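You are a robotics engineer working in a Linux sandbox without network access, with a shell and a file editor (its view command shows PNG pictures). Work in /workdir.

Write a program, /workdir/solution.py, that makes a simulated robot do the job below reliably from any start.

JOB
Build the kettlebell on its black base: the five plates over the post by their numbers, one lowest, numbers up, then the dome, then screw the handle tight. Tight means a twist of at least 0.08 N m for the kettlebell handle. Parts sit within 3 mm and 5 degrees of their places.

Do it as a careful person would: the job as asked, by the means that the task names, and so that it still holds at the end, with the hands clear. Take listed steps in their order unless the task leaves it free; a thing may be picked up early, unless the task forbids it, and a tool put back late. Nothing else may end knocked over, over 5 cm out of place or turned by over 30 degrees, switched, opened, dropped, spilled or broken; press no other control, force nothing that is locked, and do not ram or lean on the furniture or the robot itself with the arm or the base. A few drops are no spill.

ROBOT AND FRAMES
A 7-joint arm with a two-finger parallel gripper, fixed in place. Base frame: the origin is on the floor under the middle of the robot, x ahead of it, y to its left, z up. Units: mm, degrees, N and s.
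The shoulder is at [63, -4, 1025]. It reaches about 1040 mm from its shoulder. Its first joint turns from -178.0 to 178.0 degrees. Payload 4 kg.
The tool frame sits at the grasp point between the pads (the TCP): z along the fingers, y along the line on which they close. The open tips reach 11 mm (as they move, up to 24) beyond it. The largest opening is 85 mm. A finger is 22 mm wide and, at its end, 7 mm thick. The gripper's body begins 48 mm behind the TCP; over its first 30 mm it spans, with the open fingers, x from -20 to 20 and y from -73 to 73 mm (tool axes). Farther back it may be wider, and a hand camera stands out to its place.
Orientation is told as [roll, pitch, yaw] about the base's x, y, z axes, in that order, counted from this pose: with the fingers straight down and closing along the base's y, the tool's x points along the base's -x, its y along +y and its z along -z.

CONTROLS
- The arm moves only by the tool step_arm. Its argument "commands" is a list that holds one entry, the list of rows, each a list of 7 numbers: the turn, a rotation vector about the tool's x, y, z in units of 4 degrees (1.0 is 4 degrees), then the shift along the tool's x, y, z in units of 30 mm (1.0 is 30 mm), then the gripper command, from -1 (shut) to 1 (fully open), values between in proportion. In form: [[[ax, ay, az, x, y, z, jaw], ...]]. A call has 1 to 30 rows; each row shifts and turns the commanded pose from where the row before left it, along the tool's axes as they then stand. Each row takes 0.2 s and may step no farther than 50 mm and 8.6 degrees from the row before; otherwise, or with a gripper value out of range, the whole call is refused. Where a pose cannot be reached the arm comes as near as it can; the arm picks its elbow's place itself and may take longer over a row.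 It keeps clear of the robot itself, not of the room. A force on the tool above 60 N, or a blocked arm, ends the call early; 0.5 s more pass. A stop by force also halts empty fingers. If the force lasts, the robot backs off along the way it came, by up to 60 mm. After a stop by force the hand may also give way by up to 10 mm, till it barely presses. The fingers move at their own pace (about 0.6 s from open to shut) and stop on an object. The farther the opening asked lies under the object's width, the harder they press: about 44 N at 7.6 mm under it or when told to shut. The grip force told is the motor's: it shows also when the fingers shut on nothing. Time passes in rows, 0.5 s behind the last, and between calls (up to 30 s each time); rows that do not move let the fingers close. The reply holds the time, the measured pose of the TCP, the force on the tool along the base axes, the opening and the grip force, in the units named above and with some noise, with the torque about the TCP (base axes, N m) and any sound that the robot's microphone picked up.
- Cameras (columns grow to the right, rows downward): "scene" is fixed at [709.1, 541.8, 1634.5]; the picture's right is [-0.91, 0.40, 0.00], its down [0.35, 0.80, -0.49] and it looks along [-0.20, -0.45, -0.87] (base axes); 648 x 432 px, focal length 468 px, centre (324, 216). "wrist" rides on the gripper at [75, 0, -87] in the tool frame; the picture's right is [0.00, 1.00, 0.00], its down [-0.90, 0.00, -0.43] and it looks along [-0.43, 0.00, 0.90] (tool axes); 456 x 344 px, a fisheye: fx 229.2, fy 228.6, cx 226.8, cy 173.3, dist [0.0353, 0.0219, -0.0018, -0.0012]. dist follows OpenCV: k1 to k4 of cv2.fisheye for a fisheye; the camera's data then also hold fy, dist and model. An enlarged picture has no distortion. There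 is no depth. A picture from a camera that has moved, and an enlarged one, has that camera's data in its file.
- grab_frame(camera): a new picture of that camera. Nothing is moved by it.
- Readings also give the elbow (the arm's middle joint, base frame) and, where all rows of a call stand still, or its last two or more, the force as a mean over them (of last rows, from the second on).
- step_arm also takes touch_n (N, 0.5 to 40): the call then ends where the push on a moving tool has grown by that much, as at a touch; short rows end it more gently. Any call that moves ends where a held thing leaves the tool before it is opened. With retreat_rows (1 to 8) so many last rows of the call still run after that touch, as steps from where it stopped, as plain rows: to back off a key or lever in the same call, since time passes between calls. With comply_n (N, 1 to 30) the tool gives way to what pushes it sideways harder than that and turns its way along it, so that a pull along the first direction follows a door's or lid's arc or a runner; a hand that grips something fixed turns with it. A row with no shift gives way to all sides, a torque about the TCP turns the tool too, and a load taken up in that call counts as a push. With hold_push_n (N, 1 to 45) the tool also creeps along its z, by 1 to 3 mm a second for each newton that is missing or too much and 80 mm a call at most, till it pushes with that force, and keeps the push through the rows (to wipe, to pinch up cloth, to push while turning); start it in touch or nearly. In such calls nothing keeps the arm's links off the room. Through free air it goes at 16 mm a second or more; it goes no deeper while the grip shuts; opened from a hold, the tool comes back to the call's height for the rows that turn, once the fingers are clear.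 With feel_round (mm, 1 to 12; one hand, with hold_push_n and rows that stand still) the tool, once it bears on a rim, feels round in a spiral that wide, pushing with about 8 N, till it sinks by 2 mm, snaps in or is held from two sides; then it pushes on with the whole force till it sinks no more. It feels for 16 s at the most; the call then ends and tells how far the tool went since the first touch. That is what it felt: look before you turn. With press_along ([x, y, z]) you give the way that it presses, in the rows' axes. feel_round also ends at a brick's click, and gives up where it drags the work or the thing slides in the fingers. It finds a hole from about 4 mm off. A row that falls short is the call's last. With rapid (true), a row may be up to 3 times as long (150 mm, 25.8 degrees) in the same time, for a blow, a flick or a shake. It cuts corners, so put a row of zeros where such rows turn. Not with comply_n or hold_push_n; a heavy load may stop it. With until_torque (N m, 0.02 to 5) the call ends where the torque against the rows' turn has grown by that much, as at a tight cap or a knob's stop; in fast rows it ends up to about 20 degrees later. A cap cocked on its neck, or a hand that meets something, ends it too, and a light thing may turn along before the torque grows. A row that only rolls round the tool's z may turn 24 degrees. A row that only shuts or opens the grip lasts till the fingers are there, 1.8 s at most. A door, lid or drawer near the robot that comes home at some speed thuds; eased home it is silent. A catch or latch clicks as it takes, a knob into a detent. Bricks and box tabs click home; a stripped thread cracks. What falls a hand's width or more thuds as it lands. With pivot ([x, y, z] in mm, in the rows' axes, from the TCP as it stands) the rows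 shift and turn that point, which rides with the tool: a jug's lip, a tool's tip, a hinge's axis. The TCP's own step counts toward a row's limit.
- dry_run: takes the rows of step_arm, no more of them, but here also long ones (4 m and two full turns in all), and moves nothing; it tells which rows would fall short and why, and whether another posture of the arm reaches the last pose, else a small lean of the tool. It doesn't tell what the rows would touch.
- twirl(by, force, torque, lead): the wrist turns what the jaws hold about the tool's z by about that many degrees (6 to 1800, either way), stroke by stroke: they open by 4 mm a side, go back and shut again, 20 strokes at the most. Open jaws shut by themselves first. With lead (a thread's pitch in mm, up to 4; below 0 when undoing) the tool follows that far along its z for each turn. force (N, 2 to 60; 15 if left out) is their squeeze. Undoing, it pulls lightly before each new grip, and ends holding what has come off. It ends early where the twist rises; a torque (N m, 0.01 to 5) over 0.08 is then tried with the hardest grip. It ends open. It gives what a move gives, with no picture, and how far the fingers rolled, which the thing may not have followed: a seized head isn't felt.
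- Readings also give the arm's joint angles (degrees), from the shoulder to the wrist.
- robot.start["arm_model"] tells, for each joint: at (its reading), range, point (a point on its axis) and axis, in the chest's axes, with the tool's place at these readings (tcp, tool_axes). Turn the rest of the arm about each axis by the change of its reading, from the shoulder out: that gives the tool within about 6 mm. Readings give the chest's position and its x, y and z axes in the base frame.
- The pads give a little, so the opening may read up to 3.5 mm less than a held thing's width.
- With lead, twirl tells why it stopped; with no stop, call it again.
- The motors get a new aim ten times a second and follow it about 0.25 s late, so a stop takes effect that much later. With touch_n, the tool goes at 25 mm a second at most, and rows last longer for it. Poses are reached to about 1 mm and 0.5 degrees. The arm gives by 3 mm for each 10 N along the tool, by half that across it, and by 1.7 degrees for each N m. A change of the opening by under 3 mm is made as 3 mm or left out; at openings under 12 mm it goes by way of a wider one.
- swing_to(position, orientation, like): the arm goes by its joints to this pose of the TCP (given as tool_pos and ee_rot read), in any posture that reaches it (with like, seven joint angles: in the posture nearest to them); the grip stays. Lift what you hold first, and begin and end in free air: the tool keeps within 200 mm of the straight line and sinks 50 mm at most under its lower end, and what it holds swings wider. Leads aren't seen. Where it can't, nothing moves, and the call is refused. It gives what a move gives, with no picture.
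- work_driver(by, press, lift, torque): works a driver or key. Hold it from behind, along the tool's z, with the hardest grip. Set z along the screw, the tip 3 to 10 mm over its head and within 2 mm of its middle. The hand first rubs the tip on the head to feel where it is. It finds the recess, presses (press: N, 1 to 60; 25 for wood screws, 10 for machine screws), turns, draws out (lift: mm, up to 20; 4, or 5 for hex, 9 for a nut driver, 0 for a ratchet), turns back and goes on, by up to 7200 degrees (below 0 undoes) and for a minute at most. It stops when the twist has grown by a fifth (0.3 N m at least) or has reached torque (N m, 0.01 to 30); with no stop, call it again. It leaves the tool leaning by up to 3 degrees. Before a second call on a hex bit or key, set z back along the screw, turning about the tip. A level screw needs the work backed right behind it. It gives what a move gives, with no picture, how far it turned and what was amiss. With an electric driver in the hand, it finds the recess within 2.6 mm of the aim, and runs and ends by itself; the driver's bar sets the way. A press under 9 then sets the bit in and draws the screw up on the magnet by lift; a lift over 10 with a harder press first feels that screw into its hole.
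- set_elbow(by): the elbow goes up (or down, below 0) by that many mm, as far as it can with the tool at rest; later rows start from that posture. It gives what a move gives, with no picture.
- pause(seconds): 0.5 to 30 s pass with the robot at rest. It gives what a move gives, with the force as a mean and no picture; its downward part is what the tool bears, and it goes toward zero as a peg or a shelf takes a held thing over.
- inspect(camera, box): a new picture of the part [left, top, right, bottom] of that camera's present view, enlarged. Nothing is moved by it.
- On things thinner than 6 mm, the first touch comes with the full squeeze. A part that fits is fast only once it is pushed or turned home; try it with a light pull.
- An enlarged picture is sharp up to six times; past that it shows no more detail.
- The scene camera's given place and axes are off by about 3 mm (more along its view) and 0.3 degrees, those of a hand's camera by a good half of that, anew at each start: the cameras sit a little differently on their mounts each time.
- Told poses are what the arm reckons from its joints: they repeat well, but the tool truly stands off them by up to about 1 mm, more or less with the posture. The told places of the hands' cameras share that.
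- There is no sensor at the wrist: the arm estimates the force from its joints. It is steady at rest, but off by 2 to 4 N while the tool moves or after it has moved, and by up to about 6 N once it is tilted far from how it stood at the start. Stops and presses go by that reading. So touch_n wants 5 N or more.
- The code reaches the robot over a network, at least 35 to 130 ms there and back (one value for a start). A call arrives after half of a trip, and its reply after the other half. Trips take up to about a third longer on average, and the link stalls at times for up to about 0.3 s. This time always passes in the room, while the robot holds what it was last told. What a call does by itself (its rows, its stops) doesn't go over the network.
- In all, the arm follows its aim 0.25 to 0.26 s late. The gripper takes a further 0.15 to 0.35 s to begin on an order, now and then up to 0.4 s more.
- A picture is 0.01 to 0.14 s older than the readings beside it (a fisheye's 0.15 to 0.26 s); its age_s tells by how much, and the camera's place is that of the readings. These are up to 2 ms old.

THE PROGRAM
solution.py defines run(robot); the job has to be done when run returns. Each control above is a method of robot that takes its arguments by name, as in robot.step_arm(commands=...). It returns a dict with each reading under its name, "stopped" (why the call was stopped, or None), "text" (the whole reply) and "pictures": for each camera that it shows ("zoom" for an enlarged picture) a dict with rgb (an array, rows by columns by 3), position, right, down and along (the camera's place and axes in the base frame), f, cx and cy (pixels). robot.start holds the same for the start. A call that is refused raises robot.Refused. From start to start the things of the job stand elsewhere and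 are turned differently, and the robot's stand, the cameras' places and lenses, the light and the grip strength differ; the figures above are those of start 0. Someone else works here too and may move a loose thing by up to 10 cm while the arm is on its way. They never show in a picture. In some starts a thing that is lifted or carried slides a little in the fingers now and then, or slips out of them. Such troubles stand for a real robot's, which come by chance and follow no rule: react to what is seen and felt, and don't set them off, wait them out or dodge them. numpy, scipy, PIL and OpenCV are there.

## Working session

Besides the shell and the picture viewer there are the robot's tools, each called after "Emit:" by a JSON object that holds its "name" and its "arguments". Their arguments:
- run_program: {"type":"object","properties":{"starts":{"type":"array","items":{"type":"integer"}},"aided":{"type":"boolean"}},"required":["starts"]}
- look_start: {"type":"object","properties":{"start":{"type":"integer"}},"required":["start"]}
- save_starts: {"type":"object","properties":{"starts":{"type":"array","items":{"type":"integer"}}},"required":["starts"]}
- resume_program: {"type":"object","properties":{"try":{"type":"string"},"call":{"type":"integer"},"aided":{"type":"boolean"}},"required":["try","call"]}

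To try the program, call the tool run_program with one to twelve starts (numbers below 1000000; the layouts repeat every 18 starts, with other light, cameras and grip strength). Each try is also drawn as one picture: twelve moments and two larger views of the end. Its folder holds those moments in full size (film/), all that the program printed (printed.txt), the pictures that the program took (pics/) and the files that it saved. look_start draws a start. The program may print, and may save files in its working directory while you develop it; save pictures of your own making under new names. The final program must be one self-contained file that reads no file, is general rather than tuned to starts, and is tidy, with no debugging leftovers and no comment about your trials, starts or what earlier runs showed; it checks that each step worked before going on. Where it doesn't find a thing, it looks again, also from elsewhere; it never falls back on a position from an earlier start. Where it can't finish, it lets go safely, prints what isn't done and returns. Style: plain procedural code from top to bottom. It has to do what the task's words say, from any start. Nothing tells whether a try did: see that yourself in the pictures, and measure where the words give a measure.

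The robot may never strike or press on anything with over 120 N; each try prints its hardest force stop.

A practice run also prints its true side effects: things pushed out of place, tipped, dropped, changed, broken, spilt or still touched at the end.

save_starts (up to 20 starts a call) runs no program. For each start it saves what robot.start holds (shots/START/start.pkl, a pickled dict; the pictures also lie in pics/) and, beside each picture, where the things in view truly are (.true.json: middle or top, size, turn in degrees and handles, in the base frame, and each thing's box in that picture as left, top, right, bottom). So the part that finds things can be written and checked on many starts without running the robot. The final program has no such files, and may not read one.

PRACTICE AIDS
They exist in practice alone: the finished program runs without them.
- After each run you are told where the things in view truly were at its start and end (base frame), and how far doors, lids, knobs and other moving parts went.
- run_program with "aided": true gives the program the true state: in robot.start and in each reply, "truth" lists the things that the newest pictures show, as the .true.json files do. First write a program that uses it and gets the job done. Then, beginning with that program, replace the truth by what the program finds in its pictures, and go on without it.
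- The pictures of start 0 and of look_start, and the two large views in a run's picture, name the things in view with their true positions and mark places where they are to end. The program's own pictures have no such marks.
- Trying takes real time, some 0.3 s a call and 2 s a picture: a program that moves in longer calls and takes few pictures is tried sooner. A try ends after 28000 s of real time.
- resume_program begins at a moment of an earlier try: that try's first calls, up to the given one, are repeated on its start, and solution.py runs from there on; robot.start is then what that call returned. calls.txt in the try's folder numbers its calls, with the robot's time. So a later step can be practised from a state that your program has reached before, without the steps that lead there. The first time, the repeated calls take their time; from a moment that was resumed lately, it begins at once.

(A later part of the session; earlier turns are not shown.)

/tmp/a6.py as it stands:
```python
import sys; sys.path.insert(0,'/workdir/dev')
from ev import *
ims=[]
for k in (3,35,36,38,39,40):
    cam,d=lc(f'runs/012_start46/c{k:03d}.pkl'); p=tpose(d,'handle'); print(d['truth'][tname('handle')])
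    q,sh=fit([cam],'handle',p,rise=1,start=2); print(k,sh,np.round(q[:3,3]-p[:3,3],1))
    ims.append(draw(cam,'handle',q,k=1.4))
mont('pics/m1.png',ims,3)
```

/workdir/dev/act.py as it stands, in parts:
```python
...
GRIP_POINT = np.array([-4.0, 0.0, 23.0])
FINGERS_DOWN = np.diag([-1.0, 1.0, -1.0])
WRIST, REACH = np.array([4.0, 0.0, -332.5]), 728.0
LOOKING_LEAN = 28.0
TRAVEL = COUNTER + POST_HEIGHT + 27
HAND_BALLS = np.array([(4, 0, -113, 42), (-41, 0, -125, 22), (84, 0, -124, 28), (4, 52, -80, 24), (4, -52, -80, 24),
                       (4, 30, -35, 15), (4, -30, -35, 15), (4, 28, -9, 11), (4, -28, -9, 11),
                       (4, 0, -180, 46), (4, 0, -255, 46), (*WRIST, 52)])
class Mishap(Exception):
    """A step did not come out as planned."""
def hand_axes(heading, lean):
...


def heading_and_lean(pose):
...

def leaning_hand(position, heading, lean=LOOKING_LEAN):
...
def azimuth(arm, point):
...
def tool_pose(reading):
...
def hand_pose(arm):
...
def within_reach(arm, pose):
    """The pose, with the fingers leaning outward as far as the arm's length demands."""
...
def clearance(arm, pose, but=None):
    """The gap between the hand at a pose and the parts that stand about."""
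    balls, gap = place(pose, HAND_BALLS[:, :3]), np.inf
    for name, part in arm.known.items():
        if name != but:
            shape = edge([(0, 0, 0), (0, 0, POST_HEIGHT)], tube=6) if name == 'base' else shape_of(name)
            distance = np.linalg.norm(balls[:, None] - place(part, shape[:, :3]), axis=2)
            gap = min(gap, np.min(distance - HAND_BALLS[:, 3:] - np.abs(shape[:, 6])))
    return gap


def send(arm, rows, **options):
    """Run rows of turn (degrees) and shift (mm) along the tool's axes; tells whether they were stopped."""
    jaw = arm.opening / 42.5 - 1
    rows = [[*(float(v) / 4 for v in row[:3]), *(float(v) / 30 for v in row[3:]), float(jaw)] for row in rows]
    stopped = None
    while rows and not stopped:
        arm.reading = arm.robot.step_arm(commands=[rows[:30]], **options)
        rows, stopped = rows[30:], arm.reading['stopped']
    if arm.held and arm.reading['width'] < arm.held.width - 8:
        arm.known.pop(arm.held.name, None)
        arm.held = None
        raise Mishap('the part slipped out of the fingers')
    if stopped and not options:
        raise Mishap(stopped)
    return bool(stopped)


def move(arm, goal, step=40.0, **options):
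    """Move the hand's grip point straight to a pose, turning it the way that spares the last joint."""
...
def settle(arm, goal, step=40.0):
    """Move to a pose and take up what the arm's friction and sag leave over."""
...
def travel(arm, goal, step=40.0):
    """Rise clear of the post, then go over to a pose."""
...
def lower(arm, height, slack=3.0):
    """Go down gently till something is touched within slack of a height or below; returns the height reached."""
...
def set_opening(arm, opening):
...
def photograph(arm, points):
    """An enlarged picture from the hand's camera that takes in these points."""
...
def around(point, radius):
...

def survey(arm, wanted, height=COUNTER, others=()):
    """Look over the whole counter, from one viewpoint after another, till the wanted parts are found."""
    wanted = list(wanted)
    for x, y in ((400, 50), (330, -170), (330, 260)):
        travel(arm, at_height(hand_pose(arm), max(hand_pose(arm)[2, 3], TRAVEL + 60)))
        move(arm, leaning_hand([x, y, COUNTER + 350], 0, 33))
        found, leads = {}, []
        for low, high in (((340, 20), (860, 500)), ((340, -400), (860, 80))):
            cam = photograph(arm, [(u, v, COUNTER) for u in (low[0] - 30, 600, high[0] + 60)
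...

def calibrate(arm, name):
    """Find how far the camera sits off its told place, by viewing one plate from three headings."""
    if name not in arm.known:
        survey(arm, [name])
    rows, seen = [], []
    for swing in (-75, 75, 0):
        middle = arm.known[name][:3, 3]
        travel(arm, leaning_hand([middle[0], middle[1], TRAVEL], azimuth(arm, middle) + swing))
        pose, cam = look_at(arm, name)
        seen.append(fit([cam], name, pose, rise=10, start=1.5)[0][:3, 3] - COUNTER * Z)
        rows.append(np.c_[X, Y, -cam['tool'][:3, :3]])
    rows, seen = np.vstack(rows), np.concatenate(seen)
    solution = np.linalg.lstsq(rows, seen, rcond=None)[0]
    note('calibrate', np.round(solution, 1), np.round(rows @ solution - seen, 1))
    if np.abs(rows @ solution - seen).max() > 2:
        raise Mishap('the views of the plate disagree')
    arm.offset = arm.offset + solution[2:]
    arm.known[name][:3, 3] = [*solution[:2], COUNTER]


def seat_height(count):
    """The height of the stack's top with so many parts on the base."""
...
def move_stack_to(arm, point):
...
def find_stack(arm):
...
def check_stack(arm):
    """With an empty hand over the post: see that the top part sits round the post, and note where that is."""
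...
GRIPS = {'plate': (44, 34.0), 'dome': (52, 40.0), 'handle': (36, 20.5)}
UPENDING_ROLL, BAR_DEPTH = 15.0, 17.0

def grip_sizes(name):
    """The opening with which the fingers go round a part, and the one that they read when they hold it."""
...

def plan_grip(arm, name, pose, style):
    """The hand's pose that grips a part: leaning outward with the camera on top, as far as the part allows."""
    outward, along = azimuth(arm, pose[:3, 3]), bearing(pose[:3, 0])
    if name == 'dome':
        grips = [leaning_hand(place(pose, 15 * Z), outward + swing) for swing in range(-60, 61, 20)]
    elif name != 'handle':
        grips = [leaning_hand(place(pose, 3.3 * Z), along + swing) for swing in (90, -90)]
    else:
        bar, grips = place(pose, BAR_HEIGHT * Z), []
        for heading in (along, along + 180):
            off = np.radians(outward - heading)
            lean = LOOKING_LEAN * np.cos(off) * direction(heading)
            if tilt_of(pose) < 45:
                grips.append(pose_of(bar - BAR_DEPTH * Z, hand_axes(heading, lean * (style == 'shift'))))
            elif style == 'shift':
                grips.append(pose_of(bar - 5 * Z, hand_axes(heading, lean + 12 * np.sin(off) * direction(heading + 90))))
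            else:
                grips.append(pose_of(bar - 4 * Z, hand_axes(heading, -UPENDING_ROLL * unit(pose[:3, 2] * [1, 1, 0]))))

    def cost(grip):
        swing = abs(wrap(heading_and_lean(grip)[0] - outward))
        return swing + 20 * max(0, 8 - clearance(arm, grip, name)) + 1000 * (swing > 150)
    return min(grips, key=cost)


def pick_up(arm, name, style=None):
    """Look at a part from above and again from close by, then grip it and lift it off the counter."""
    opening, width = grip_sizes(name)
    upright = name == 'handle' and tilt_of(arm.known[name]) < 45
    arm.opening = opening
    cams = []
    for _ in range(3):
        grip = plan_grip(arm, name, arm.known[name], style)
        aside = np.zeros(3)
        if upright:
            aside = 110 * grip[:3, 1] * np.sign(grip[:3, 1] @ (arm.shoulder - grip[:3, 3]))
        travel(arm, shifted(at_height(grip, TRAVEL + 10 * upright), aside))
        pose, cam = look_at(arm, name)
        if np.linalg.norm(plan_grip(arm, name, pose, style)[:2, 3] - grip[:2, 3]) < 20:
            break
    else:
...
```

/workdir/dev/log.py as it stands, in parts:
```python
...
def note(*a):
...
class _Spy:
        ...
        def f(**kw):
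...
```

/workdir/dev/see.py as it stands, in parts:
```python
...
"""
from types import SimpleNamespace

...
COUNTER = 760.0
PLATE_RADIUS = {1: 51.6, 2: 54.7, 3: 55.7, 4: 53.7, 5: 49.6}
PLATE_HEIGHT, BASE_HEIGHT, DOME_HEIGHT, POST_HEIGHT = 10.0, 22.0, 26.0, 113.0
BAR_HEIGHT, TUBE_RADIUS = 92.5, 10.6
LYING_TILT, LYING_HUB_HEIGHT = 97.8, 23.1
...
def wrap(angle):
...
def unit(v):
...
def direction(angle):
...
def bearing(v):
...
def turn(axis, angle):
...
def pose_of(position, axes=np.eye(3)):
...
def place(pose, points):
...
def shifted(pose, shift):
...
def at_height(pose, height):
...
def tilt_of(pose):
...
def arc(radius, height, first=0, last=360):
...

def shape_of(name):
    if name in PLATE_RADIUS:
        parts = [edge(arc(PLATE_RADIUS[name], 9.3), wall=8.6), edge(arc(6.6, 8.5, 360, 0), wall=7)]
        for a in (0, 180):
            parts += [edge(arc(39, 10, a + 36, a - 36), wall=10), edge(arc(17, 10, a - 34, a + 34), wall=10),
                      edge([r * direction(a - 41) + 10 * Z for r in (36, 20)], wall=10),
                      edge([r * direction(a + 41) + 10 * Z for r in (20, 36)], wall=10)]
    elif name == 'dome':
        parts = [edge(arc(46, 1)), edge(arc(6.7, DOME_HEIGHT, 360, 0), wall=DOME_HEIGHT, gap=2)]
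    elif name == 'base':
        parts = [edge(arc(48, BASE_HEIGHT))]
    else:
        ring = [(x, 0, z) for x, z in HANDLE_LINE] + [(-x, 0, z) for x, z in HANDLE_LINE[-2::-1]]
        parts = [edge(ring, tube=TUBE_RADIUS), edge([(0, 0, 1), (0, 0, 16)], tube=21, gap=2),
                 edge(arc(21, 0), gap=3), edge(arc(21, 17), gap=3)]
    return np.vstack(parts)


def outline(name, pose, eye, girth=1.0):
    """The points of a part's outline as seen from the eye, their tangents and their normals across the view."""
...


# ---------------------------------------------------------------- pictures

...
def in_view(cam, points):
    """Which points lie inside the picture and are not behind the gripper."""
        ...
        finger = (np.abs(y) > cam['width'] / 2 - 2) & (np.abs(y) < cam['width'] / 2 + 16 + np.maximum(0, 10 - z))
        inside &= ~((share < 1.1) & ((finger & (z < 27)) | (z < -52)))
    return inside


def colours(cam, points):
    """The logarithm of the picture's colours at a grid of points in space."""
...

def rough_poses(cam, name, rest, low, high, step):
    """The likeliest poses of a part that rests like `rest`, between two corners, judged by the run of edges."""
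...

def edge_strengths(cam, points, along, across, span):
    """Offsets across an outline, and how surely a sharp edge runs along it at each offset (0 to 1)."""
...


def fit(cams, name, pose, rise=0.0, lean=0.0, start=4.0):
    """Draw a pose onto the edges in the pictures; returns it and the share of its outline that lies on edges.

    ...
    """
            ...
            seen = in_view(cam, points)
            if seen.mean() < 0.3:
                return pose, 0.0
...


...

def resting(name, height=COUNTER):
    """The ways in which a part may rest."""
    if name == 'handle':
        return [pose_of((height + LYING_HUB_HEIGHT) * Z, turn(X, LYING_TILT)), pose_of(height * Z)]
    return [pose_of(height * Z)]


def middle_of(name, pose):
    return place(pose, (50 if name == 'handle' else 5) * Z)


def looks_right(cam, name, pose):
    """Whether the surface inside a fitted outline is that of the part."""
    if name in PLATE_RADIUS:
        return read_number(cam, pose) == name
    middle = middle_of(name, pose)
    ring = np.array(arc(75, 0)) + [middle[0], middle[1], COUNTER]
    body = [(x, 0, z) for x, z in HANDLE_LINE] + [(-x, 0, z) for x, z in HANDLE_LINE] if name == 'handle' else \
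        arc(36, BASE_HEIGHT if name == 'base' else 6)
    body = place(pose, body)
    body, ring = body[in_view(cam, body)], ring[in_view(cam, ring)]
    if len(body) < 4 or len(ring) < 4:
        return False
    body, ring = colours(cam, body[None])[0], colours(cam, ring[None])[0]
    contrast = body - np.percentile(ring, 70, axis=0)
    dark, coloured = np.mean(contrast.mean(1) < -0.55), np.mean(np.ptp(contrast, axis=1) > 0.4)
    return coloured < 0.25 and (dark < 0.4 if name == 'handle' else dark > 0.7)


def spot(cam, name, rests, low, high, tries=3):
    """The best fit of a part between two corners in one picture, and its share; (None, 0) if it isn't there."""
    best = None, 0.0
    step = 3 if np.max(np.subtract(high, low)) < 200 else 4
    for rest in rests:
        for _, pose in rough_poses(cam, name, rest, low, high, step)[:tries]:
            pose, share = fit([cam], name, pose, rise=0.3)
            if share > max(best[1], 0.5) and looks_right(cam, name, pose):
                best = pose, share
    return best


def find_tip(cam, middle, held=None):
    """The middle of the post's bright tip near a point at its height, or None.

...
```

View /workdir/pics/m1.png

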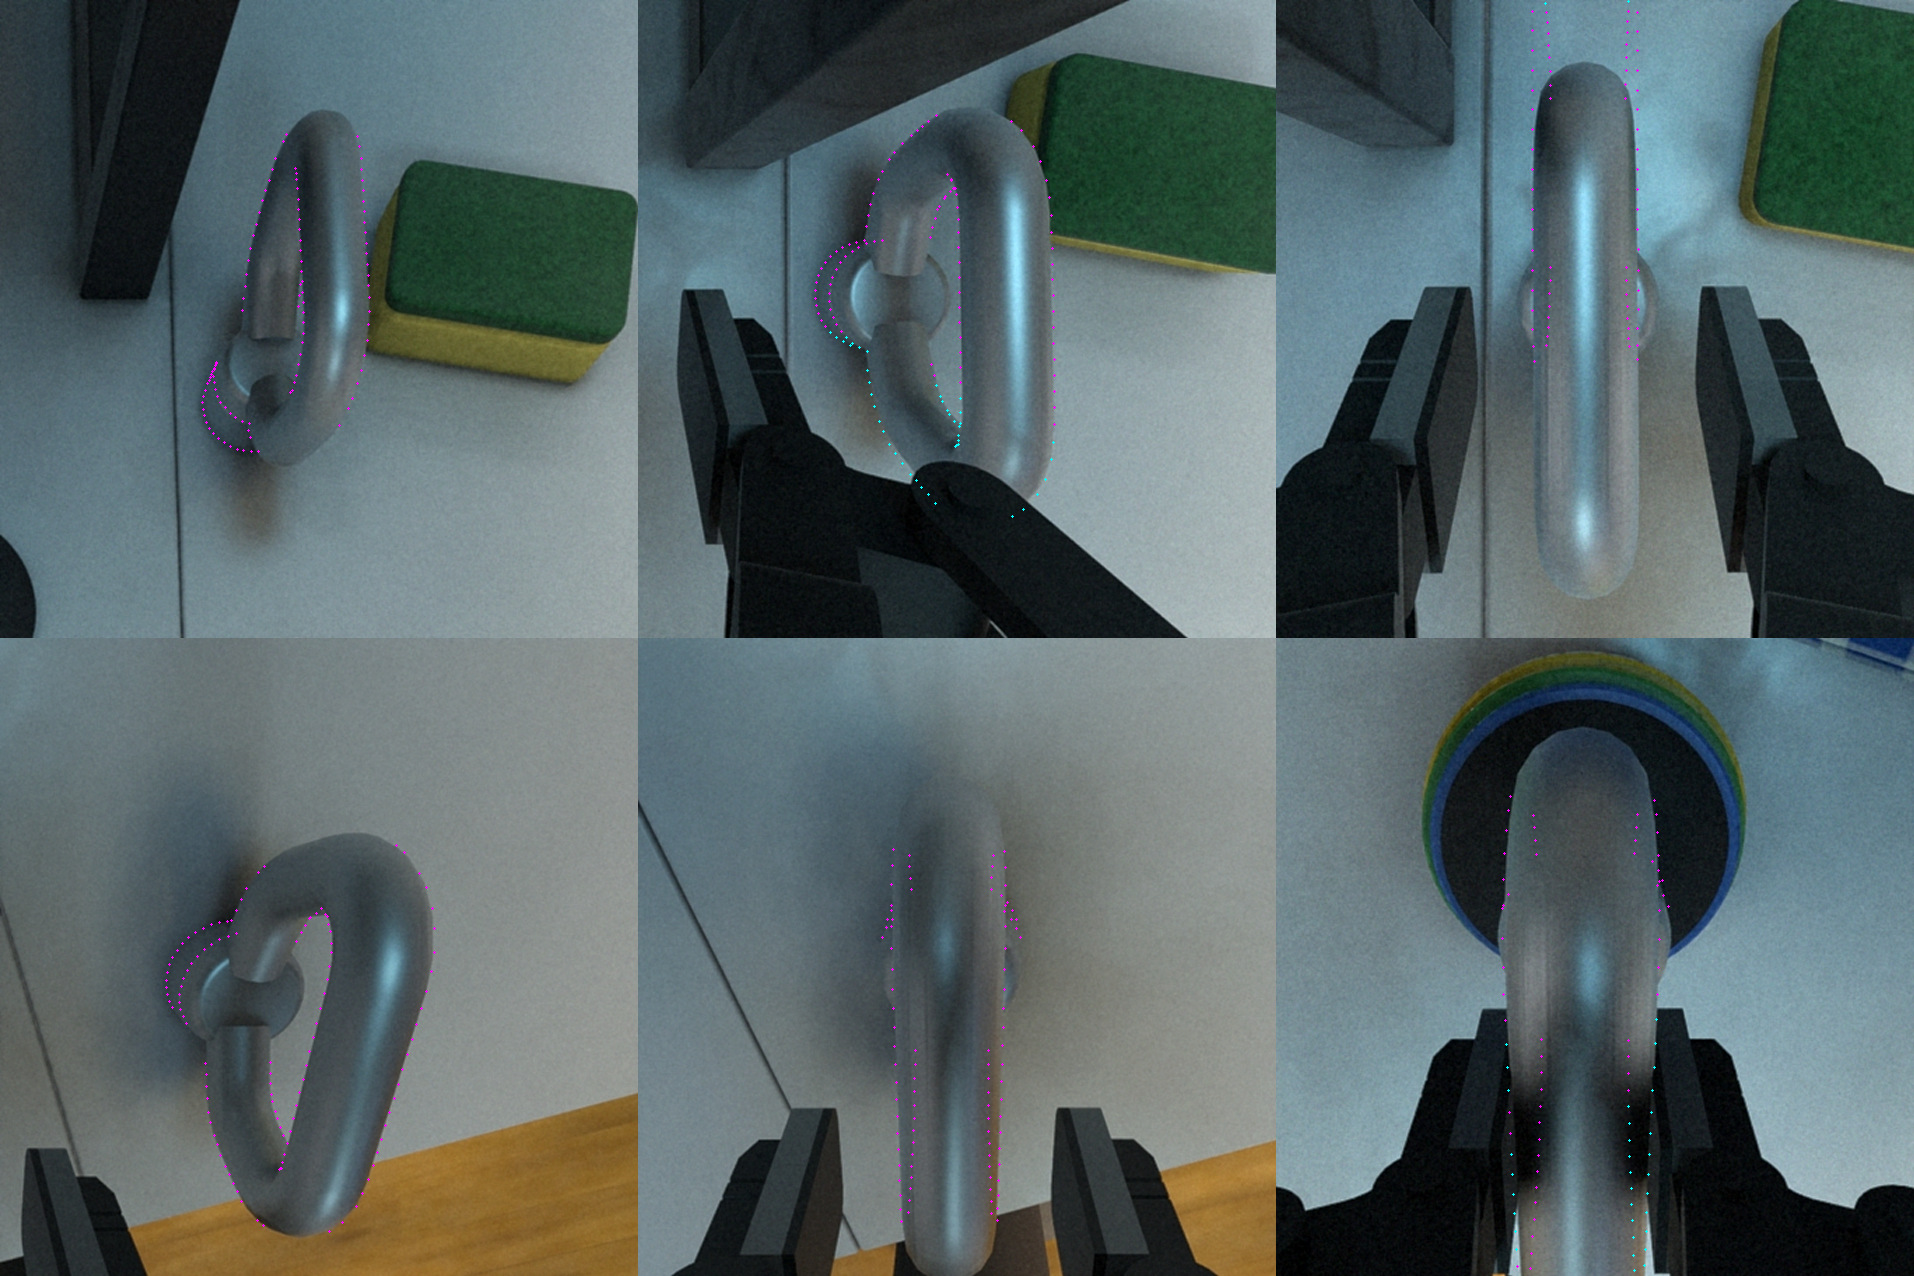

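```bash
cd /workdir && python3 - <<'E'
s=open('dev/see.py').read()
i=s.index("def outline(");j=s.index("# ---------------------------------------------------------------- pictures")
s=s[:i]+'''def spine_of(pose):
    """Points along the middle of the handle's tube."""
    shape = shape_of('handle')
    return place(pose, shape[shape[:, 6] == TUBE_RADIUS, :3])


def behind_tube(spine, eye, points, radius):
    """Which points are seen in line with the handle's tube."""
    reach = spine - eye
    return np.max((unit(points - eye) @ reach.T) ** 2 - np.sum(reach ** 2, 1), axis=-1) > -radius ** 2


def outline(name, pose, eye, girth=1.0):
    """The points of a part's outline as seen from the eye, their tangents and their normals across the view."""
    shape = shape_of(name)
    points, along, up = place(pose, shape[:, :3]), shape[:, 3:6] @ pose[:3, :3].T, pose[:3, 2]
    view = unit(points - eye)
    facing = np.sum(np.cross(along, up) * view, 1)
    across = np.cross(along, view)
    seen = np.linalg.norm(across, axis=1) > 0.5
    across = unit(across)
    rim = points + girth * shape[:, 6:7] * across - np.outer(shape[:, 7] * (facing < 0), up)
    if name != 'handle':
        return rim[seen], along[seen], across[seen]
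    ends = ~seen & (shape[:, 6] == TUBE_RADIUS)
    seen &= (shape[:, 6] != 0) | (facing < 0) | ((shape[:, 2] == 0) & (view @ up > 0))
    rim, along, across = [rim[seen]], [along[seen]], [across[seen]]
    for point, sight in zip(points[ends][::2], view[ends][::2]):
        first = unit(np.cross(sight, pose[:3, 1]))
        spokes = np.array(arc(1, 0))[::3, :2] @ [first, np.cross(sight, first)]
        rim.append(point + girth * TUBE_RADIUS * spokes)
        along.append(np.cross(sight, spokes))
        across.append(spokes)
    rim, along, across = np.vstack(rim), np.vstack(along), np.vstack(across)
    seen = ~behind_tube(spine_of(pose), eye, rim, girth * TUBE_RADIUS - 0.4)
    return rim[seen], along[seen], across[seen]


'''+s[j:]
s=s.replace("def shape_of(name):","@lru_cache\ndef shape_of(name):").replace("from types import","from functools import lru_cache\nfrom types import")
s=s.replace("""        inside &= ~((share < 1.1) & ((finger & (z < 27)) | (z < -52)))
""","""        inside &= ~((share < 1.1) & ((finger & (z < 27)) | (z < -52)))
    if 'tube' in cam:
        inside &= ~behind_tube(cam['tube'], cam['position'], points, TUBE_RADIUS + 3)
""")
s=s.replace("if seen.mean() < 0.3:","if seen.mean() < 0.25:")
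# split rough search: field once, many rests
i=s.index("def rough_poses(");j=s.index("def edge_strengths")
s=s[:i]+'''def edge_field(cam, name, corner, far_corner):
    """The directions of edges on a level plane in 1 mm cells, as complex numbers of twice their angle."""
    gx, gy = np.meshgrid(np.arange(corner[0], far_corner[0]), np.arange(corner[1], far_corner[1]))
    plane = np.dstack([gx, gy, np.full(gx.shape, corner[2])])
    flat, valid = cv2.GaussianBlur(colours(cam, plane), (0, 0), 0.8), in_view(cam, plane)
    if not valid.any():
        return np.zeros(gx.shape, np.complex64)
    field = np.sum((np.gradient(flat, axis=1) + 1j * np.gradient(flat, axis=0)) ** 2, 2)
    field = field / (np.abs(field) + 12 * np.median(np.abs(field[valid])) + 1e-9)
    if name == 'handle':
        contrast = flat - np.median(flat[valid], axis=0)
        other = (np.ptp(contrast, axis=2) > 0.45) | (contrast.mean(2) < -1.0)
        valid &= cv2.dilate(other.astype(np.uint8), np.ones((9, 9))) == 0
    field = cv2.GaussianBlur(np.dstack([field.real, field.imag]) * valid[..., None], (0, 0), 2.2)
    return field @ np.array([1, -1j], np.complex64)


def rough_poses(cam, name, rests, low, high):
    """Scores and poses, best first, of a part with its middle between two corners, judged by the run of edges."""
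    eye, corner = cam['position'], np.array([low[0] - 100, low[1] - 100, middle_of(name, rests[0])[2]])
    field = edge_field(cam, name, corner, np.add(high, 100))
    xs, ys = np.arange(low[0], high[0], 4.0), np.arange(low[1], high[1], 4.0)
    centre, found = np.array([xs.mean(), ys.mean(), 0]), []
    for rest in rests:
        span = 360 if tilt_of(rest) > 1 else 1 if name in ('base', 'dome') else 180
        rest = shifted(rest, -middle_of(name, rest) * [1, 1, 0])
        poses = [pose_of(centre, turn(Z, yaw)) @ rest for yaw in range(0, span, 10)]
        scores = np.zeros((len(poses), len(ys), len(xs)), np.float32)
        for score, pose in zip(scores, poses):
            lines = [outline(name, pose, eye, girth) for girth in ((1, 0.3) if name == 'handle' else (1,))]
            lines = np.vstack([np.c_[points - centre, tangents] for points, tangents, _ in lines])
            for x, y, z, tx, ty, tz in lines[np.linspace(0, len(lines) - 1, 80).astype(int)]:
                scale = (eye[2] - corner[2]) / (eye[2] - z)
                dx, dy = xs[None] + x - eye[0], ys[:, None] + y - eye[1]
                normal = 1j * tx - ty + ((1j * dx - dy) * tz / (eye[2] - z) if abs(tz) > 0.3 else 0)
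                col = np.clip(eye[0] + scale * dx - corner[0] + 0.5, 0, field.shape[1] - 1).astype(int)
                row = np.clip(eye[1] + scale * dy - corner[1] + 0.5, 0, field.shape[0] - 1).astype(int)
                score += (field[row, col] * (normal / (np.abs(normal) + 1e-6)) ** 2).real / 80
        for _ in range(6):
            k, j, i = np.unravel_index(np.argmax(scores), scores.shape)
            found.append((scores[k, j, i], shifted(poses[k], [xs[i], ys[j], 0] - centre)))
            scores[:, np.hypot(xs[None] - xs[i], ys[:, None] - ys[j]) < 12] = -np.inf
    return sorted(found, key=lambda lead: -lead[0])


'''+s[j:]
i=s.index("def resting(");j=s.index("def middle_of")
s=s[:i]+'''def resting(name, height=COUNTER):
    """The ways in which a part may rest on a level top."""
    if name == 'handle':
        return [pose_of((height + LYING_HUB_HEIGHT) * Z, turn(X, LYING_TILT)), pose_of(height * Z)]
    return [pose_of(height * Z)]


def propped(name):
    """Ways in which a fallen part may lean on something, with its lowest point on the counter."""
    shape, poses = shape_of(name), []
    for tilt in (14, 30, 46):
        for spin in {'dome': [0], 'handle': range(0, 360, 24)}.get(name, range(0, 180, 20)):
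            pose = pose_of(np.zeros(3), turn(X, tilt) @ turn(Z, spin)) @ resting(name, 0)[0]
            lowest = np.min(place(pose, shape[:, :3] - shape[:, 7:] * Z)[:, 2] - np.abs(shape[:, 6]))
            poses.append(shifted(pose, (COUNTER - lowest) * Z))
    return poses


def rotation_between(a, b):
    return turn(unit(np.cross(a, b)), np.degrees(np.arccos(np.clip(a @ b, -1, 1))))


def levelled(name, pose):
    """The nearest pose in which a part rests level on the counter."""
    ways = resting(name)
    if name == 'handle':
        ways.append(ways[0] @ pose_of(np.zeros(3), turn(Z, 180)))
    rest = max(ways, key=lambda way: way[2, :3] @ pose[2, :3])
    level = pose_of(rest[:3, 3], rotation_between(pose[:3, :3] @ rest[2, :3], Z) @ pose[:3, :3])
    return shifted(level, (middle_of(name, pose) - middle_of(name, level)) * [1, 1, 0])


def lies_level(name, pose):
    level = levelled(name, pose)
    return level[2, :3] @ pose[2, :3] > np.cos(np.radians(5)) and abs(level[2, 3] - pose[2, 3]) < 5


'''+s[j:]
i=s.index("def spot(");j=s.index("def find_tip")
s=s[:i]+'''def spot(cam, name, rests, low, high, loose=False):
    """The best fit of a part between two corners in one picture, and its share; (None, 0) if it isn't there."""
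    best = None, 0.0
    for _, pose in rough_poses(cam, name, rests, low, high)[:10 if loose else 6]:
        pose, share = fit([cam], name, pose, rise=8 if loose else 0.3, lean=8 * loose)
        if share > best[1] and looks_right(cam, name, pose):
            best = pose, share
        if best[1] > 0.8:
            break
    return best


'''+s[j:]
open('dev/see.py','w').write(s)

s=open('dev/act.py').read()
i=s.index("def survey(");j=s.index("def calibrate(")
s=s[:i]+'''def search_counter(arm, cams, name, rests, loose=False):
    """A part's pose from pictures of the whole counter, or None; leads to the handle get a closer look."""
    if name != 'handle':
        pose, share = max((spot(cam, name, rests, *area, loose) for cam, area in zip(cams, AREAS)), key=lambda s: s[1])
        note('search', name, loose, round(share, 2), None if pose is None else np.round(middle_of(name, pose)))
        return pose if share > 0.55 else None
    leads = [lead for cam, area in zip(cams, AREAS) for lead in rough_poses(cam, name, rests, *area)[:8]
             if looks_right(cam, name, lead[1])]
    tried = []
    for _, lead in sorted(leads, key=lambda lead: -lead[0]):
        middle = middle_of(name, lead)
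        if len(tried) < 4 and all(np.linalg.norm(middle - other) > 40 for other in tried):
            tried.append(middle)
            pose, share = spot(photograph(arm, around(middle, 110)), name, rests, middle[:2] - 45, middle[:2] + 45, loose)
            note('lead', np.round(middle), loose, round(share, 2))
            if share > 0.66:
                return pose
    return None


def survey(arm, wanted, height=COUNTER):
    """Look over the whole counter, from one viewpoint after another, till the wanted parts are found."""
    for x, y in VIEWPOINTS:
        travel(arm, at_height(hand_pose(arm), max(hand_pose(arm)[2, 3], TRAVEL + 30)))
        move(arm, leaning_hand([x, y, COUNTER + 350], 0, 33))
        cams = [photograph(arm, [(u, v, COUNTER) for u in (low[0] - 30, (low[0] + high[0]) / 2, high[0] + 60)
                                 for v in (low[1] - 60, high[1] + 60)]) for low, high in AREAS]
        missing = []
        for name in wanted:
            pose = search_counter(arm, cams, name, resting(name, height))
            if pose is None and name in arm.fallen and height == COUNTER:
                pose = search_counter(arm, cams, name, propped(name), loose=True)
            if pose is None:
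                missing.append(name)
            else:
                arm.known[name] = pose
        wanted = missing
        if not wanted:
            return
    raise Mishap(f'cannot find {wanted}')


def look_at(arm, name, height=COUNTER):
    """From where the hand is, find a part near its last known place; returns its pose and the picture."""
    last, rests = middle_of(name, arm.known[name]), resting(name, height)
    loose = name in arm.fallen and height == COUNTER
    for reach in (25, 120):
        cam = photograph(arm, around(last, 65 + reach))
        pose, share = spot(cam, name, rests + [arm.known[name]] * loose, last[:2] - reach, last[:2] + reach, loose)
        note('look', name, reach, round(share, 2), None if pose is None else (np.round(middle_of(name, pose), 1), round(tilt_of(pose))))
        if share > 0.6:
            arm.known[name] = pose
            return pose, cam
    if height == COUNTER and name != 'base':
        del arm.known[name]
    raise Mishap(f'{name} is no longer where it was')


'''+s[j:]
s=s.replace("HAND_BALLS =","AREAS = [((340, 20), (860, 500)), ((340, -400), (860, 80))]\nVIEWPOINTS = [(400, 50), (330, -170), (330, 260)]\nHAND_BALLS =",1)
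s=s.replace("""        arm.known.pop(arm.held.name, None)
        arm.held = None
""","""        arm.fallen.add(arm.held.name)
        arm.held = None
""")
s=s.replace("""    balls, gap = place(pose, HAND_BALLS[:, :3]), np.inf
""","""    balls = place(pose, HAND_BALLS[:, :3])
    gap = np.min((balls[:, 2] - HAND_BALLS[:, 3] - COUNTER)[HAND_BALLS[:, 2] < -50])
""")
i=s.index("def plan_grip(");
s=s[:i]+'''def plan_grip(arm, name, pose, style):
    """The hand's pose that grips a part: leaning outward with the camera on top, as far as the part allows."""
    level = levelled(name, pose)
    outward, along = azimuth(arm, level[:3, 3]), bearing(level[:3, 0])
    if name == 'dome':
        grips = [leaning_hand(place(level, 15 * Z), outward + swing) for swing in range(-80, 81, 20)]
    elif name != 'handle':
        grips = [leaning_hand(place(level, 3.3 * Z), along + swing) for swing in (90, -90)]
    else:
        bar, grips = place(level, BAR_HEIGHT * Z), []
        for heading in (along, along + 180):
            off = np.radians(outward - heading)
            lean = LOOKING_LEAN * np.cos(off) * direction(heading)
            if tilt_of(level) < 45:
                depth, lean = BAR_DEPTH, lean * (style == 'shift')
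            elif style == 'shift':
                depth, lean = 5, lean + 12 * np.sin(off) * direction(heading + 90)
            else:
                depth, lean = 4, -UPENDING_ROLL * unit(level[:3, 2] * [1, 1, 0])
            grips.append(pose_of(bar - depth * Z, hand_axes(heading, lean)))

    def cost(grip):
        swing = abs(wrap(heading_and_lean(grip)[0] - outward))
        stretch = np.linalg.norm(place(grip, WRIST) - arm.shoulder) - REACH
        return swing + 20 * max(0, 8 - clearance(arm, grip, name)) + 1000 * (swing > 150) + 50 * max(0, stretch)
    return min((pose @ np.linalg.inv(level) @ grip for grip in grips), key=cost)


def approach(arm, name, style):
    """Look at a part from above and again from close by; returns its pose and the hand's pose to grip it."""
    if name not in arm.known:
        survey(arm, [name])
    arm.opening = grip_sizes(name)[0]
    for _ in range(3):
        upright = name == 'handle' and tilt_of(arm.known[name]) < 45
        grip = plan_grip(arm, name, arm.known[name], style)
        aside = 110 * upright * grip[:3, 1] * np.sign(grip[:3, 1] @ (arm.shoulder - grip[:3, 3]))
        travel(arm, shifted(at_height(grip, TRAVEL + 10 * upright), aside))
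        pose, cam = look_at(arm, name)
        last, grip = grip, plan_grip(arm, name, pose, style)
        if np.linalg.norm(grip[:3, 3] - last[:3, 3]) < 20 and grip[:3, 0] @ last[:3, 0] > 0.9:
            break
    else:
        raise Mishap(f'{name} does not keep still')
    up = pose[:3, :3] @ levelled(name, pose)[2, :3]
    move(arm, within_reach(arm, shifted(grip, (45 if upright else 32) * up)))
    cams = [cam] * (name == 'handle') + [photograph(arm, around(middle_of(name, pose), 75))]
    pose, share = fit(cams, name, pose, rise=5, lean=5, start=3)
    note('free', name, round(share, 2), np.round(middle_of(name, pose), 1), round(tilt_of(pose), 1))
    if lies_level(name, pose):
        pose, share = fit(cams, name, levelled(name, pose), rise=0.5, start=2)
    note('close', name, round(share, 2), np.round(middle_of(name, pose), 1))
    if share < 0.5:
        raise Mishap(f'{name} is not under the fingers')
    arm.known[name] = pose
    return pose, plan_grip(arm, name, pose, style)


def pick_up(arm, name, style=None):
    """Grip a part (a plate through its windows, the dome by its boss, the handle by its bar) and lift it a little."""
    pose, grip = approach(arm, name, style)
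    upright = name == 'handle' and tilt_of(pose) < 45
    up, spare = pose[:3, :3] @ levelled(name, pose)[2, :3], {'dome': 4, 'handle': 1.5}.get(name, 2.5)
    settle(arm, shifted(grip, (33 if upright else 18) * up))
    if lies_level(name, pose) and not upright:
        short = lower(arm, grip[2, 3]) - grip[2, 3]
        move(arm, shifted(grip, (np.clip(short, -4, 20) + spare) * up))
    else:
        move(arm, shifted(grip, spare * up), 3, touch_n=8)
        short = (hand_pose(arm)[:3, 3] - grip[:3, 3]) @ up - spare
    note('touch', name, round(short, 1))
    if abs(short) > 4:
        raise Mishap(f'the fingers did not get down beside {name}')
    set_opening(arm, 0)
    note('grip', name, arm.reading['width'], np.round(hand_pose(arm)[:3, 3] - grip[:3, 3], 1))
    if abs(arm.reading['width'] - grip_sizes(name)[1]) > 3:
        raise Mishap(f'the grip on {name} failed')
    inside = np.linalg.inv(hand_pose(arm)) @ pose
    inside[1, 3] -= place(inside, BAR_HEIGHT * Z * (name == 'handle'))[1]
    arm.held = SimpleNamespace(name=name, width=arm.reading['width'], inside=inside, home=levelled(name, pose))
    del arm.known[name]
    if name == 'dome' and 'handle' in arm.known:
        away = min((pose[:3, 3] - spine_of(arm.known['handle'])) * [1, 1, 0], key=np.linalg.norm)
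        if np.linalg.norm(away) < 60:
            move(arm, shifted(hand_pose(arm), (62 - np.linalg.norm(away)) * unit(away) + 2 * Z), 4)
    move(arm, within_reach(arm, shifted(hand_pose(arm), 25 * Z)), 12)


def held_pose(arm):
    return hand_pose(arm) @ arm.held.inside


def hand_for(arm, position, heading):
    """The hand's pose that holds the part level with its origin at a position."""
    axes = leaning_hand(position, heading, LOOKING_LEAN * (arm.held.name != 'handle'))[:3, :3]
    axes = rotation_between(axes @ arm.held.inside[:3, 2], Z) @ axes
    return pose_of(position - axes @ arm.held.inside[:3, 3], axes)


def see_held(arm):
    """Measure how the held part sits in the hand; returns the picture."""
    name, pose = arm.held.name, held_pose(arm)
    cam = photograph(arm, around(middle_of(name, pose), 72 if name == 'handle' else 62))
    pose, share = max((fit([cam], name, pose, rise=4, lean=4, start=start) for start in (2, 5)), key=lambda f: f[1])
    inside = np.linalg.inv(cam['tool'] @ pose_of(GRIP_POINT)) @ pose
    note('held', name, round(share, 2), np.round(inside[:3, 3] - arm.held.inside[:3, 3], 1),
         np.round(Rotation.from_matrix(inside[:3, :3] @ arm.held.inside[:3, :3].T).as_rotvec(degrees=True), 1))
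    if share < 0.5:
        raise Mishap(f'cannot see how {name} sits in the hand')
    arm.held.inside = inside
    return cam


def set_down(arm, goal):
    """Stand the held part at a pose on the counter and open the fingers."""
    name, hand = arm.held.name, goal @ np.linalg.inv(arm.held.inside)
    settle(arm, shifted(hand, 14 * Z), 20)
    short = lower(arm, hand[2, 3], 6) - hand[2, 3]
    note('set down', name, round(short, 1))
    if abs(short) > 10:
        raise Mishap(f'{name} did not come to rest on the counter')
    move(arm, shifted(hand_pose(arm), 0.7 * Z))
    set_opening(arm, grip_sizes(name)[0] + 8 * (name == 'handle'))
    arm.known[name] = goal


def put_back(arm):
    """Set the held part down where it was taken from."""
    hand = arm.held.home @ np.linalg.inv(arm.held.inside)
    travel(arm, at_height(hand, max(hand_pose(arm)[2, 3], hand[2, 3] + 30)), 25)
    set_down(arm, arm.held.home)
    rise(arm)


def rise(arm):
    """Go straight up, till the fingers and what they hold are clear of the stack."""
    hand = hand_pose(arm)
    hanging = max(0, hand[2, 3] - held_pose(arm)[2, 3] - 12) if arm.held else 0
    if hand[2, 3] < TRAVEL + hanging:
        move(arm, within_reach(arm, at_height(hand, TRAVEL + hanging)), 20)


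# ---------------------------------------------------------------- plates and dome

def post_top(arm):
    return np.array([*arm.known['base'][:2, 3], COUNTER + POST_HEIGHT])


def aim_at_post(arm):
    """Bring the held part's hole just over the post, by sighting the post through it."""
    heading, blind = azimuth(arm, post_top(arm)), 0
    rise(arm)
    move(arm, hand_for(arm, post_top(arm) + 20 * Z, heading), 30)
    for _ in range(7):
        settle(arm, hand_for(arm, post_top(arm) + (12 if blind == 0 else 8) * Z, heading))
        cam = see_held(arm)
        tip = find_tip(cam, post_top(arm), (arm.held.name, held_pose(arm)))
        if tip is None:
            blind += 1
            if blind > 1:
                return False
            continue
        move_stack_to(arm, tip)
        note('aim', np.round(tip, 1), np.round(held_pose(arm)[:3, 3] - tip, 1), round(tilt_of(held_pose(arm)), 1))
        if np.linalg.norm(held_pose(arm)[:2, 3] - tip[:2]) < 2 and tilt_of(held_pose(arm)) < 2.5:
            settle(arm, hand_for(arm, tip + 5 * Z, heading))
            return True
    return False


def press_down(arm, count, **options):
    send(arm, [np.zeros(6)] * count, hold_push_n=10, press_along=(-hand_pose(arm)[2, :3]).tolist(), **options)


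def slide_down_post(arm):
    """Lower the held part along the post till it rests on the stack."""
    seat = seat_height(len(arm.stacked))
    for _ in range(4):
        lower(arm, hand_pose(arm)[2, 3] - held_pose(arm)[2, 3] + seat)
        gap = held_pose(arm)[2, 3] - seat
        note('down', round(gap, 1), arm.reading['force'])
        if abs(gap) < 3.5:
            return
        if gap < 0:
            break
        if gap + seat > COUNTER + POST_HEIGHT - 3:
            press_down(arm, 3, feel_round=4)
        else:
            press_down(arm, 5, comply_n=4)
    raise Mishap(f'{arm.held.name} did not go down the post')


def stack_part(arm, name):
    if name in arm.stacked:
        try:
            find_stack(arm)
            return check_stack(arm)
        except Mishap:
            arm.stacked.remove(name)
            arm.known.pop(name, None)
            arm.fallen.add(name)
    if not arm.held:
        pick_up(arm, name)
    try:
        if not aim_at_post(arm):
            find_stack(arm)
            raise Mishap('the post was not under the hole')
        slide_down_post(arm)
    except Mishap:
        if not arm.held and np.linalg.norm((hand_pose(arm)[:3, 3] - post_top(arm))[:2]) < 12:
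            arm.stacked.append(name)
        raise
    pose = held_pose(arm)
    move(arm, shifted(hand_pose(arm), Z))
    set_opening(arm, grip_sizes(name)[0])
    arm.stacked.append(name)
    arm.known[name] = pose
    check_stack(arm)


# ---------------------------------------------------------------- the handle

def free_place(arm):
    """Of the places that the plates have left, a near one that is well clear of the stack."""
    return 20 * X + max(arm.vacant, key=lambda p: min(np.linalg.norm((p - post_top(arm))[:2]), 300) - 0.3 * abs(p[1] + 100)
                        - max(0, np.linalg.norm((p - arm.shoulder)[:2]) - 520))


def shift_handle(arm, target):
    """Carry the handle as it lies or stands to a free place, with its bar pointing outward."""
    pick_up(arm, 'handle', 'shift')
    home, hand = arm.held.home, hand_pose(arm)
    heading = heading_and_lean(home @ np.linalg.inv(arm.held.inside))[0]
    axes = turn(Z, azimuth(arm, target) - heading) @ home[:3, :3]
    goal = pose_of([*(target - axes @ (50 * Z))[:2], home[2, 3]], axes)
    path = np.linspace(middle_of('handle', home), target, 20)
    lift = POST_HEIGHT + 15 if np.linalg.norm((path - post_top(arm))[:, :2], axis=1).min() < 135 else 50
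    there = shifted(goal @ np.linalg.inv(arm.held.inside), lift * Z)
    move(arm, within_reach(arm, at_height(hand, max(hand[2, 3], there[2, 3]))), 20)
    move(arm, there, 25)
    set_down(arm, goal)
    rise(arm)


def upend_handle(arm, target):
    """Take the lying handle by its bar, roll it about the bar and stand it on its hub."""
    pick_up(arm, 'handle', 'upend')
    home, outward = arm.held.home, azimuth(arm, target)
    heading = heading_and_lean(hand_pose(arm))[0]
    side = np.sign(np.cross(direction(heading), -home[:3, 2])[2])
    goals = [pose_of([*target[:2], COUNTER], turn(Z, bearing(home[:3, 0]) + outward + side * swing - heading))
             for swing in (35, 50, 20)]
    goal = max(goals, key=lambda g: min(clearance(arm, shifted(g @ np.linalg.inv(arm.held.inside), 30 * Z)), 30))
    note('upend', side, [round(clearance(arm, shifted(g @ np.linalg.inv(arm.held.inside), 30 * Z))) for g in goals])
    move(arm, at_height(hand_pose(arm), COUNTER + BAR_HEIGHT + 20), 20)
    move(arm, shifted(goal @ np.linalg.inv(arm.held.inside), 24 * Z), 20)
    see_held(arm)
    set_down(arm, goal)
    hand = hand_pose(arm)
    move(arm, shifted(hand, -45 * unit(hand[:3, 2] * [1, 1, 0])), 15)
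    move(arm, at_height(hand_pose(arm), TRAVEL + 30))


def stand_handle_ready(arm):
    """Get the handle to stand on its hub in a free place, where it can be taken from straight above."""
    if arm.held:
        put_back(arm)
    if 'handle' not in arm.known:
        survey(arm, ['handle'])
    target, pose = free_place(arm), arm.known['handle']
    if np.linalg.norm((middle_of('handle', pose) - target)[:2]) > 50 or not lies_level('handle', pose):
        shift_handle(arm, target)
    if tilt_of(arm.known['handle']) > 45:
        upend_handle(arm, target)


def twist(arm, angle, per_row=6.0, **options):
    """Turn the hand clockwise about its axis, following the thread down; tells whether the torque stopped it."""
    count = int(np.ceil(abs(angle) / per_row))
    return send(arm, [[0, 0, angle / count, 0, 0, PITCH * angle / count / 360]] * count, **options)


def swing_left(arm):
    """How much farther the hand may turn clockwise."""
    return wrap(heading_and_lean(hand_pose(arm))[0] - azimuth(arm, post_top(arm))) - STROKE_END


def start_thread(arm):
    """Set the handle on the post and turn it till the thread holds it."""
    stand_handle_ready(arm)
    if not arm.stack_seen:
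        find_stack(arm)
    arm.stack_seen = False
    check_stack(arm)
    pick_up(arm, 'handle', 'screw')
    if tilt_of(arm.held.home) > 45:
        raise Mishap('the handle did not stay upright')
    post, planned = post_top(arm), arm.held.inside
    heading = azimuth(arm, post) + STROKE_END + 265
    move(arm, within_reach(arm, at_height(hand_pose(arm), hand_for(arm, post + 16 * Z, heading)[2, 3])), 25)
    move(arm, within_reach(arm, hand_for(arm, post + 16 * Z, heading)), 25)
    settle(arm, hand_for(arm, post + 6 * Z, heading))
    cam = photograph(arm, around(post + 40 * Z, 70))
    pose, share = fit([cam], 'handle', held_pose(arm), rise=0.5, lean=0.3, start=3)
    slide = (pose[:3, 3] - held_pose(arm)[:3, 3]) @ pose[:3, 0]
    dome, seen = fit([dict(cam, tube=spine_of(pose))], 'dome', arm.known['dome'], rise=0.5, start=2)
    note('over post', round(share, 2), round(slide, 1), round(seen, 2), np.round(dome[:2, 3] - post[:2], 1))
    lower(arm, hand_pose(arm)[2, 3] - 6 - THREAD_LEAD_IN)
    note('on post', np.round(held_pose(arm)[:3, 3] - post, 1), arm.reading['force'])
    if held_pose(arm)[2, 3] > post[2] - 3:
        press_down(arm, 3, feel_round=6)
        note('felt', np.round(held_pose(arm)[:3, 3] - post, 1), arm.reading['force'])
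    if not -3 > held_pose(arm)[2, 3] - post[2] > -THREAD_LEAD_IN - 6:
        raise Mishap('the handle did not go onto the post')
    stopped = twist(arm, swing_left(arm), hold_push_n=8, until_torque=0.5)
    note('first stroke', stopped, np.round(held_pose(arm)[:3, 3] - post, 1), arm.reading['force'])
    before = hand_pose(arm)
    caught = move(arm, shifted(before, 16 * Z), 1.5, touch_n=20)
    note('pull', caught, np.round(hand_pose(arm)[:3, 3] - before[:3, 3], 1), arm.reading['force'])
    if not caught:
        raise Mishap('the thread did not catch')
    move(arm, shifted(before, Z))


def let_go_of_bar(arm):
    set_opening(arm, 50)
    move(arm, within_reach(arm, at_height(hand_pose(arm), COUNTER + POST_HEIGHT + BAR_HEIGHT + 11)), 20)


def regrip_bar(arm):
    """Let go of the handle on the post, turn the hand back by half a turn and grip the bar again."""
    post, heading = post_top(arm), heading_and_lean(hand_pose(arm))[0]
    heading += 180 * (swing_left(arm) < 85)
    let_go_of_bar(arm)
    axes = hand_axes(heading, np.zeros(3))
    grip = pose_of(post + (BAR_HEIGHT - BAR_DEPTH - THREAD_LEAD_IN - 4) * Z + axes @ (GRIP_POINT * X), axes)
    move(arm, within_reach(arm, at_height(grip, hand_pose(arm)[2, 3])))
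    settle(arm, grip, 12)
    set_opening(arm, 0)
    if abs(arm.reading['width'] - grip_sizes('handle')[1]) > 3:
        raise Mishap('the grip on the bar failed')


def tighten(arm):
    """Screw the handle down, stroke by stroke, till the torque rises twice at the same angle."""
    for _ in range(14):
        regrip_bar(arm)
        while swing_left(arm) > 3 and twist(arm, swing_left(arm), until_torque=TIGHT):
            note('stop', round(swing_left(arm), 1), arm.reading['torque'], arm.reading['width'])
            twist(arm, -6, 3)
            note('back', round(swing_left(arm), 1), arm.reading['torque'], arm.reading['width'])
            firm = twist(arm, 18, 1.5, until_torque=TIGHT)
            note('again', firm, round(swing_left(arm), 1), arm.reading['torque'], arm.reading['width'])
            if firm:
                let_go_of_bar(arm)
                return
        note('stroke', round(swing_left(arm), 1), arm.reading['force'], arm.reading['torque'], arm.reading['width'])
    raise Mishap('the handle does not get tight')


def check_handle(arm):
    """From the side, see that the handle stands on the dome."""
    post, heading = post_top(arm), heading_and_lean(hand_pose(arm))[0]
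    pose = pose_of([*post[:2], seat_height(6)], turn(Z, heading))
    aside = direction(heading + 90) * np.sign(direction(heading + 90) @ (arm.shoulder - post))
    here = hand_pose(arm)
    move(arm, within_reach(arm, shifted(pose_of(here[:3, 3], hand_axes(heading, np.zeros(3))), 130 * aside + 15 * Z)))
    pose, share = fit([photograph(arm, around(middle_of('handle', pose), 85))], 'handle', pose, rise=8)
    note('handle', round(share, 2), np.round(pose[:3, 3] - [*post[:2], seat_height(6)], 1))


# ---------------------------------------------------------------- the job

def set_up(robot):
    start = robot.start
    lens = start['pictures']['wrist']
    eye = pose_of(lens['position'], np.c_[lens['right'], lens['down'], lens['along']])
    shoulder = np.array(start['chest position']) + [start['arm_model']['point'][0][0], 0, 0]
    return SimpleNamespace(robot=robot, reading=start, lens=lens, mount=np.linalg.inv(tool_pose(start)) @ eye,
                           offset=np.zeros(3), shoulder=shoulder, opening=85, held=None, known={}, stacked=[],
                           vacant=[], fallen=set(), stack_seen=True)


def unfold(arm):
    goal = leaning_hand([*VIEWPOINTS[0], COUNTER + 350], 0, 33) @ pose_of(-GRIP_POINT)
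    angles = Rotation.from_matrix(goal[:3, :3] @ FINGERS_DOWN).as_euler('xyz', degrees=True)
    arm.reading = arm.robot.swing_to(position=goal[:3, 3].tolist(), orientation=angles.tolist(),
                                     like=[azimuth(arm, goal[:3, 3]), 0, 0, 100, 0, 50, 0])


def find_parts(arm):
    survey(arm, [name for name in (*PLATE_RADIUS, 'base', 'dome', 'handle') if name not in arm.known])
    arm.vacant = [arm.known[number][:3, 3].copy() for number in PLATE_RADIUS]


def find_post(arm):
    if not arm.stack_seen:
        find_stack(arm)
    arm.stack_seen = False
    check_stack(arm)
    arm.stack_seen = True


def attempt(arm, step, *arguments):
    """Try a step till it works, a few times at most, drawing back after each mishap."""
    for _ in range(6):
        try:
            step(arm, *arguments)
            return True
        except (Mishap, arm.robot.Refused) as trouble:
            print(f'{step.__name__}{arguments}: {trouble}')
        try:
            if not arm.held:
                set_opening(arm, max(arm.opening, arm.reading['width'] + 10))
            rise(arm)
        except (Mishap, arm.robot.Refused) as trouble:
            print(f'drawing back: {trouble}')
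    return False


def run(robot):
    arm = set_up(robot)
    steps = [(unfold,), (find_parts,), (calibrate, 1), (find_post,),
             *((stack_part, name) for name in (*PLATE_RADIUS, 'dome')), (start_thread,), (tighten,), (check_handle,)]
    for step in steps:
        if not attempt(arm, *step):
            print('not done', step)
            return
    print('done')
'''
s=s.replace("UPENDING_ROLL, BAR_DEPTH = 15.0, 17.0","UPENDING_ROLL, BAR_DEPTH = 15.0, 18.0\nPITCH, THREAD_LEAD_IN, STROKE_END, TIGHT = 2.0, 7.0, -110.0, 0.3")
s=s.replace("""    if not arm.stack_seen:
        find_stack(arm)
    arm.stack_seen = False
    check_stack(arm)
    pick_up(arm, 'handle', 'screw')""","""    find_post(arm)
    pick_up(arm, 'handle', 'screw')""")
open('dev/act.py','w').write(s)
E
cat dev/see.py dev/act.py dev/log.py > solution.py; python3 -c "import solution"; python3 /tmp/a6.py | grep -v name; python3 -m pyflakes solution.py 2>&1 | head
```

```text
3 0.6319174766540527 [ 0.7  0.8 -1.3]
35 0.6958990693092346 [-0.3 -0.1  0.2]
36 0.8862177133560181 [-0.3 -1.2 -1.7]
38 0.801116943359375 [ 0.1 -0.7 -1.2]
39 0.7215217351913452 [ 0.1 -1.  -0.6]
40 0.8630940318107605 [ 0.3 -0.9 -0. ]
python3.13: No module named pyflakes
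```

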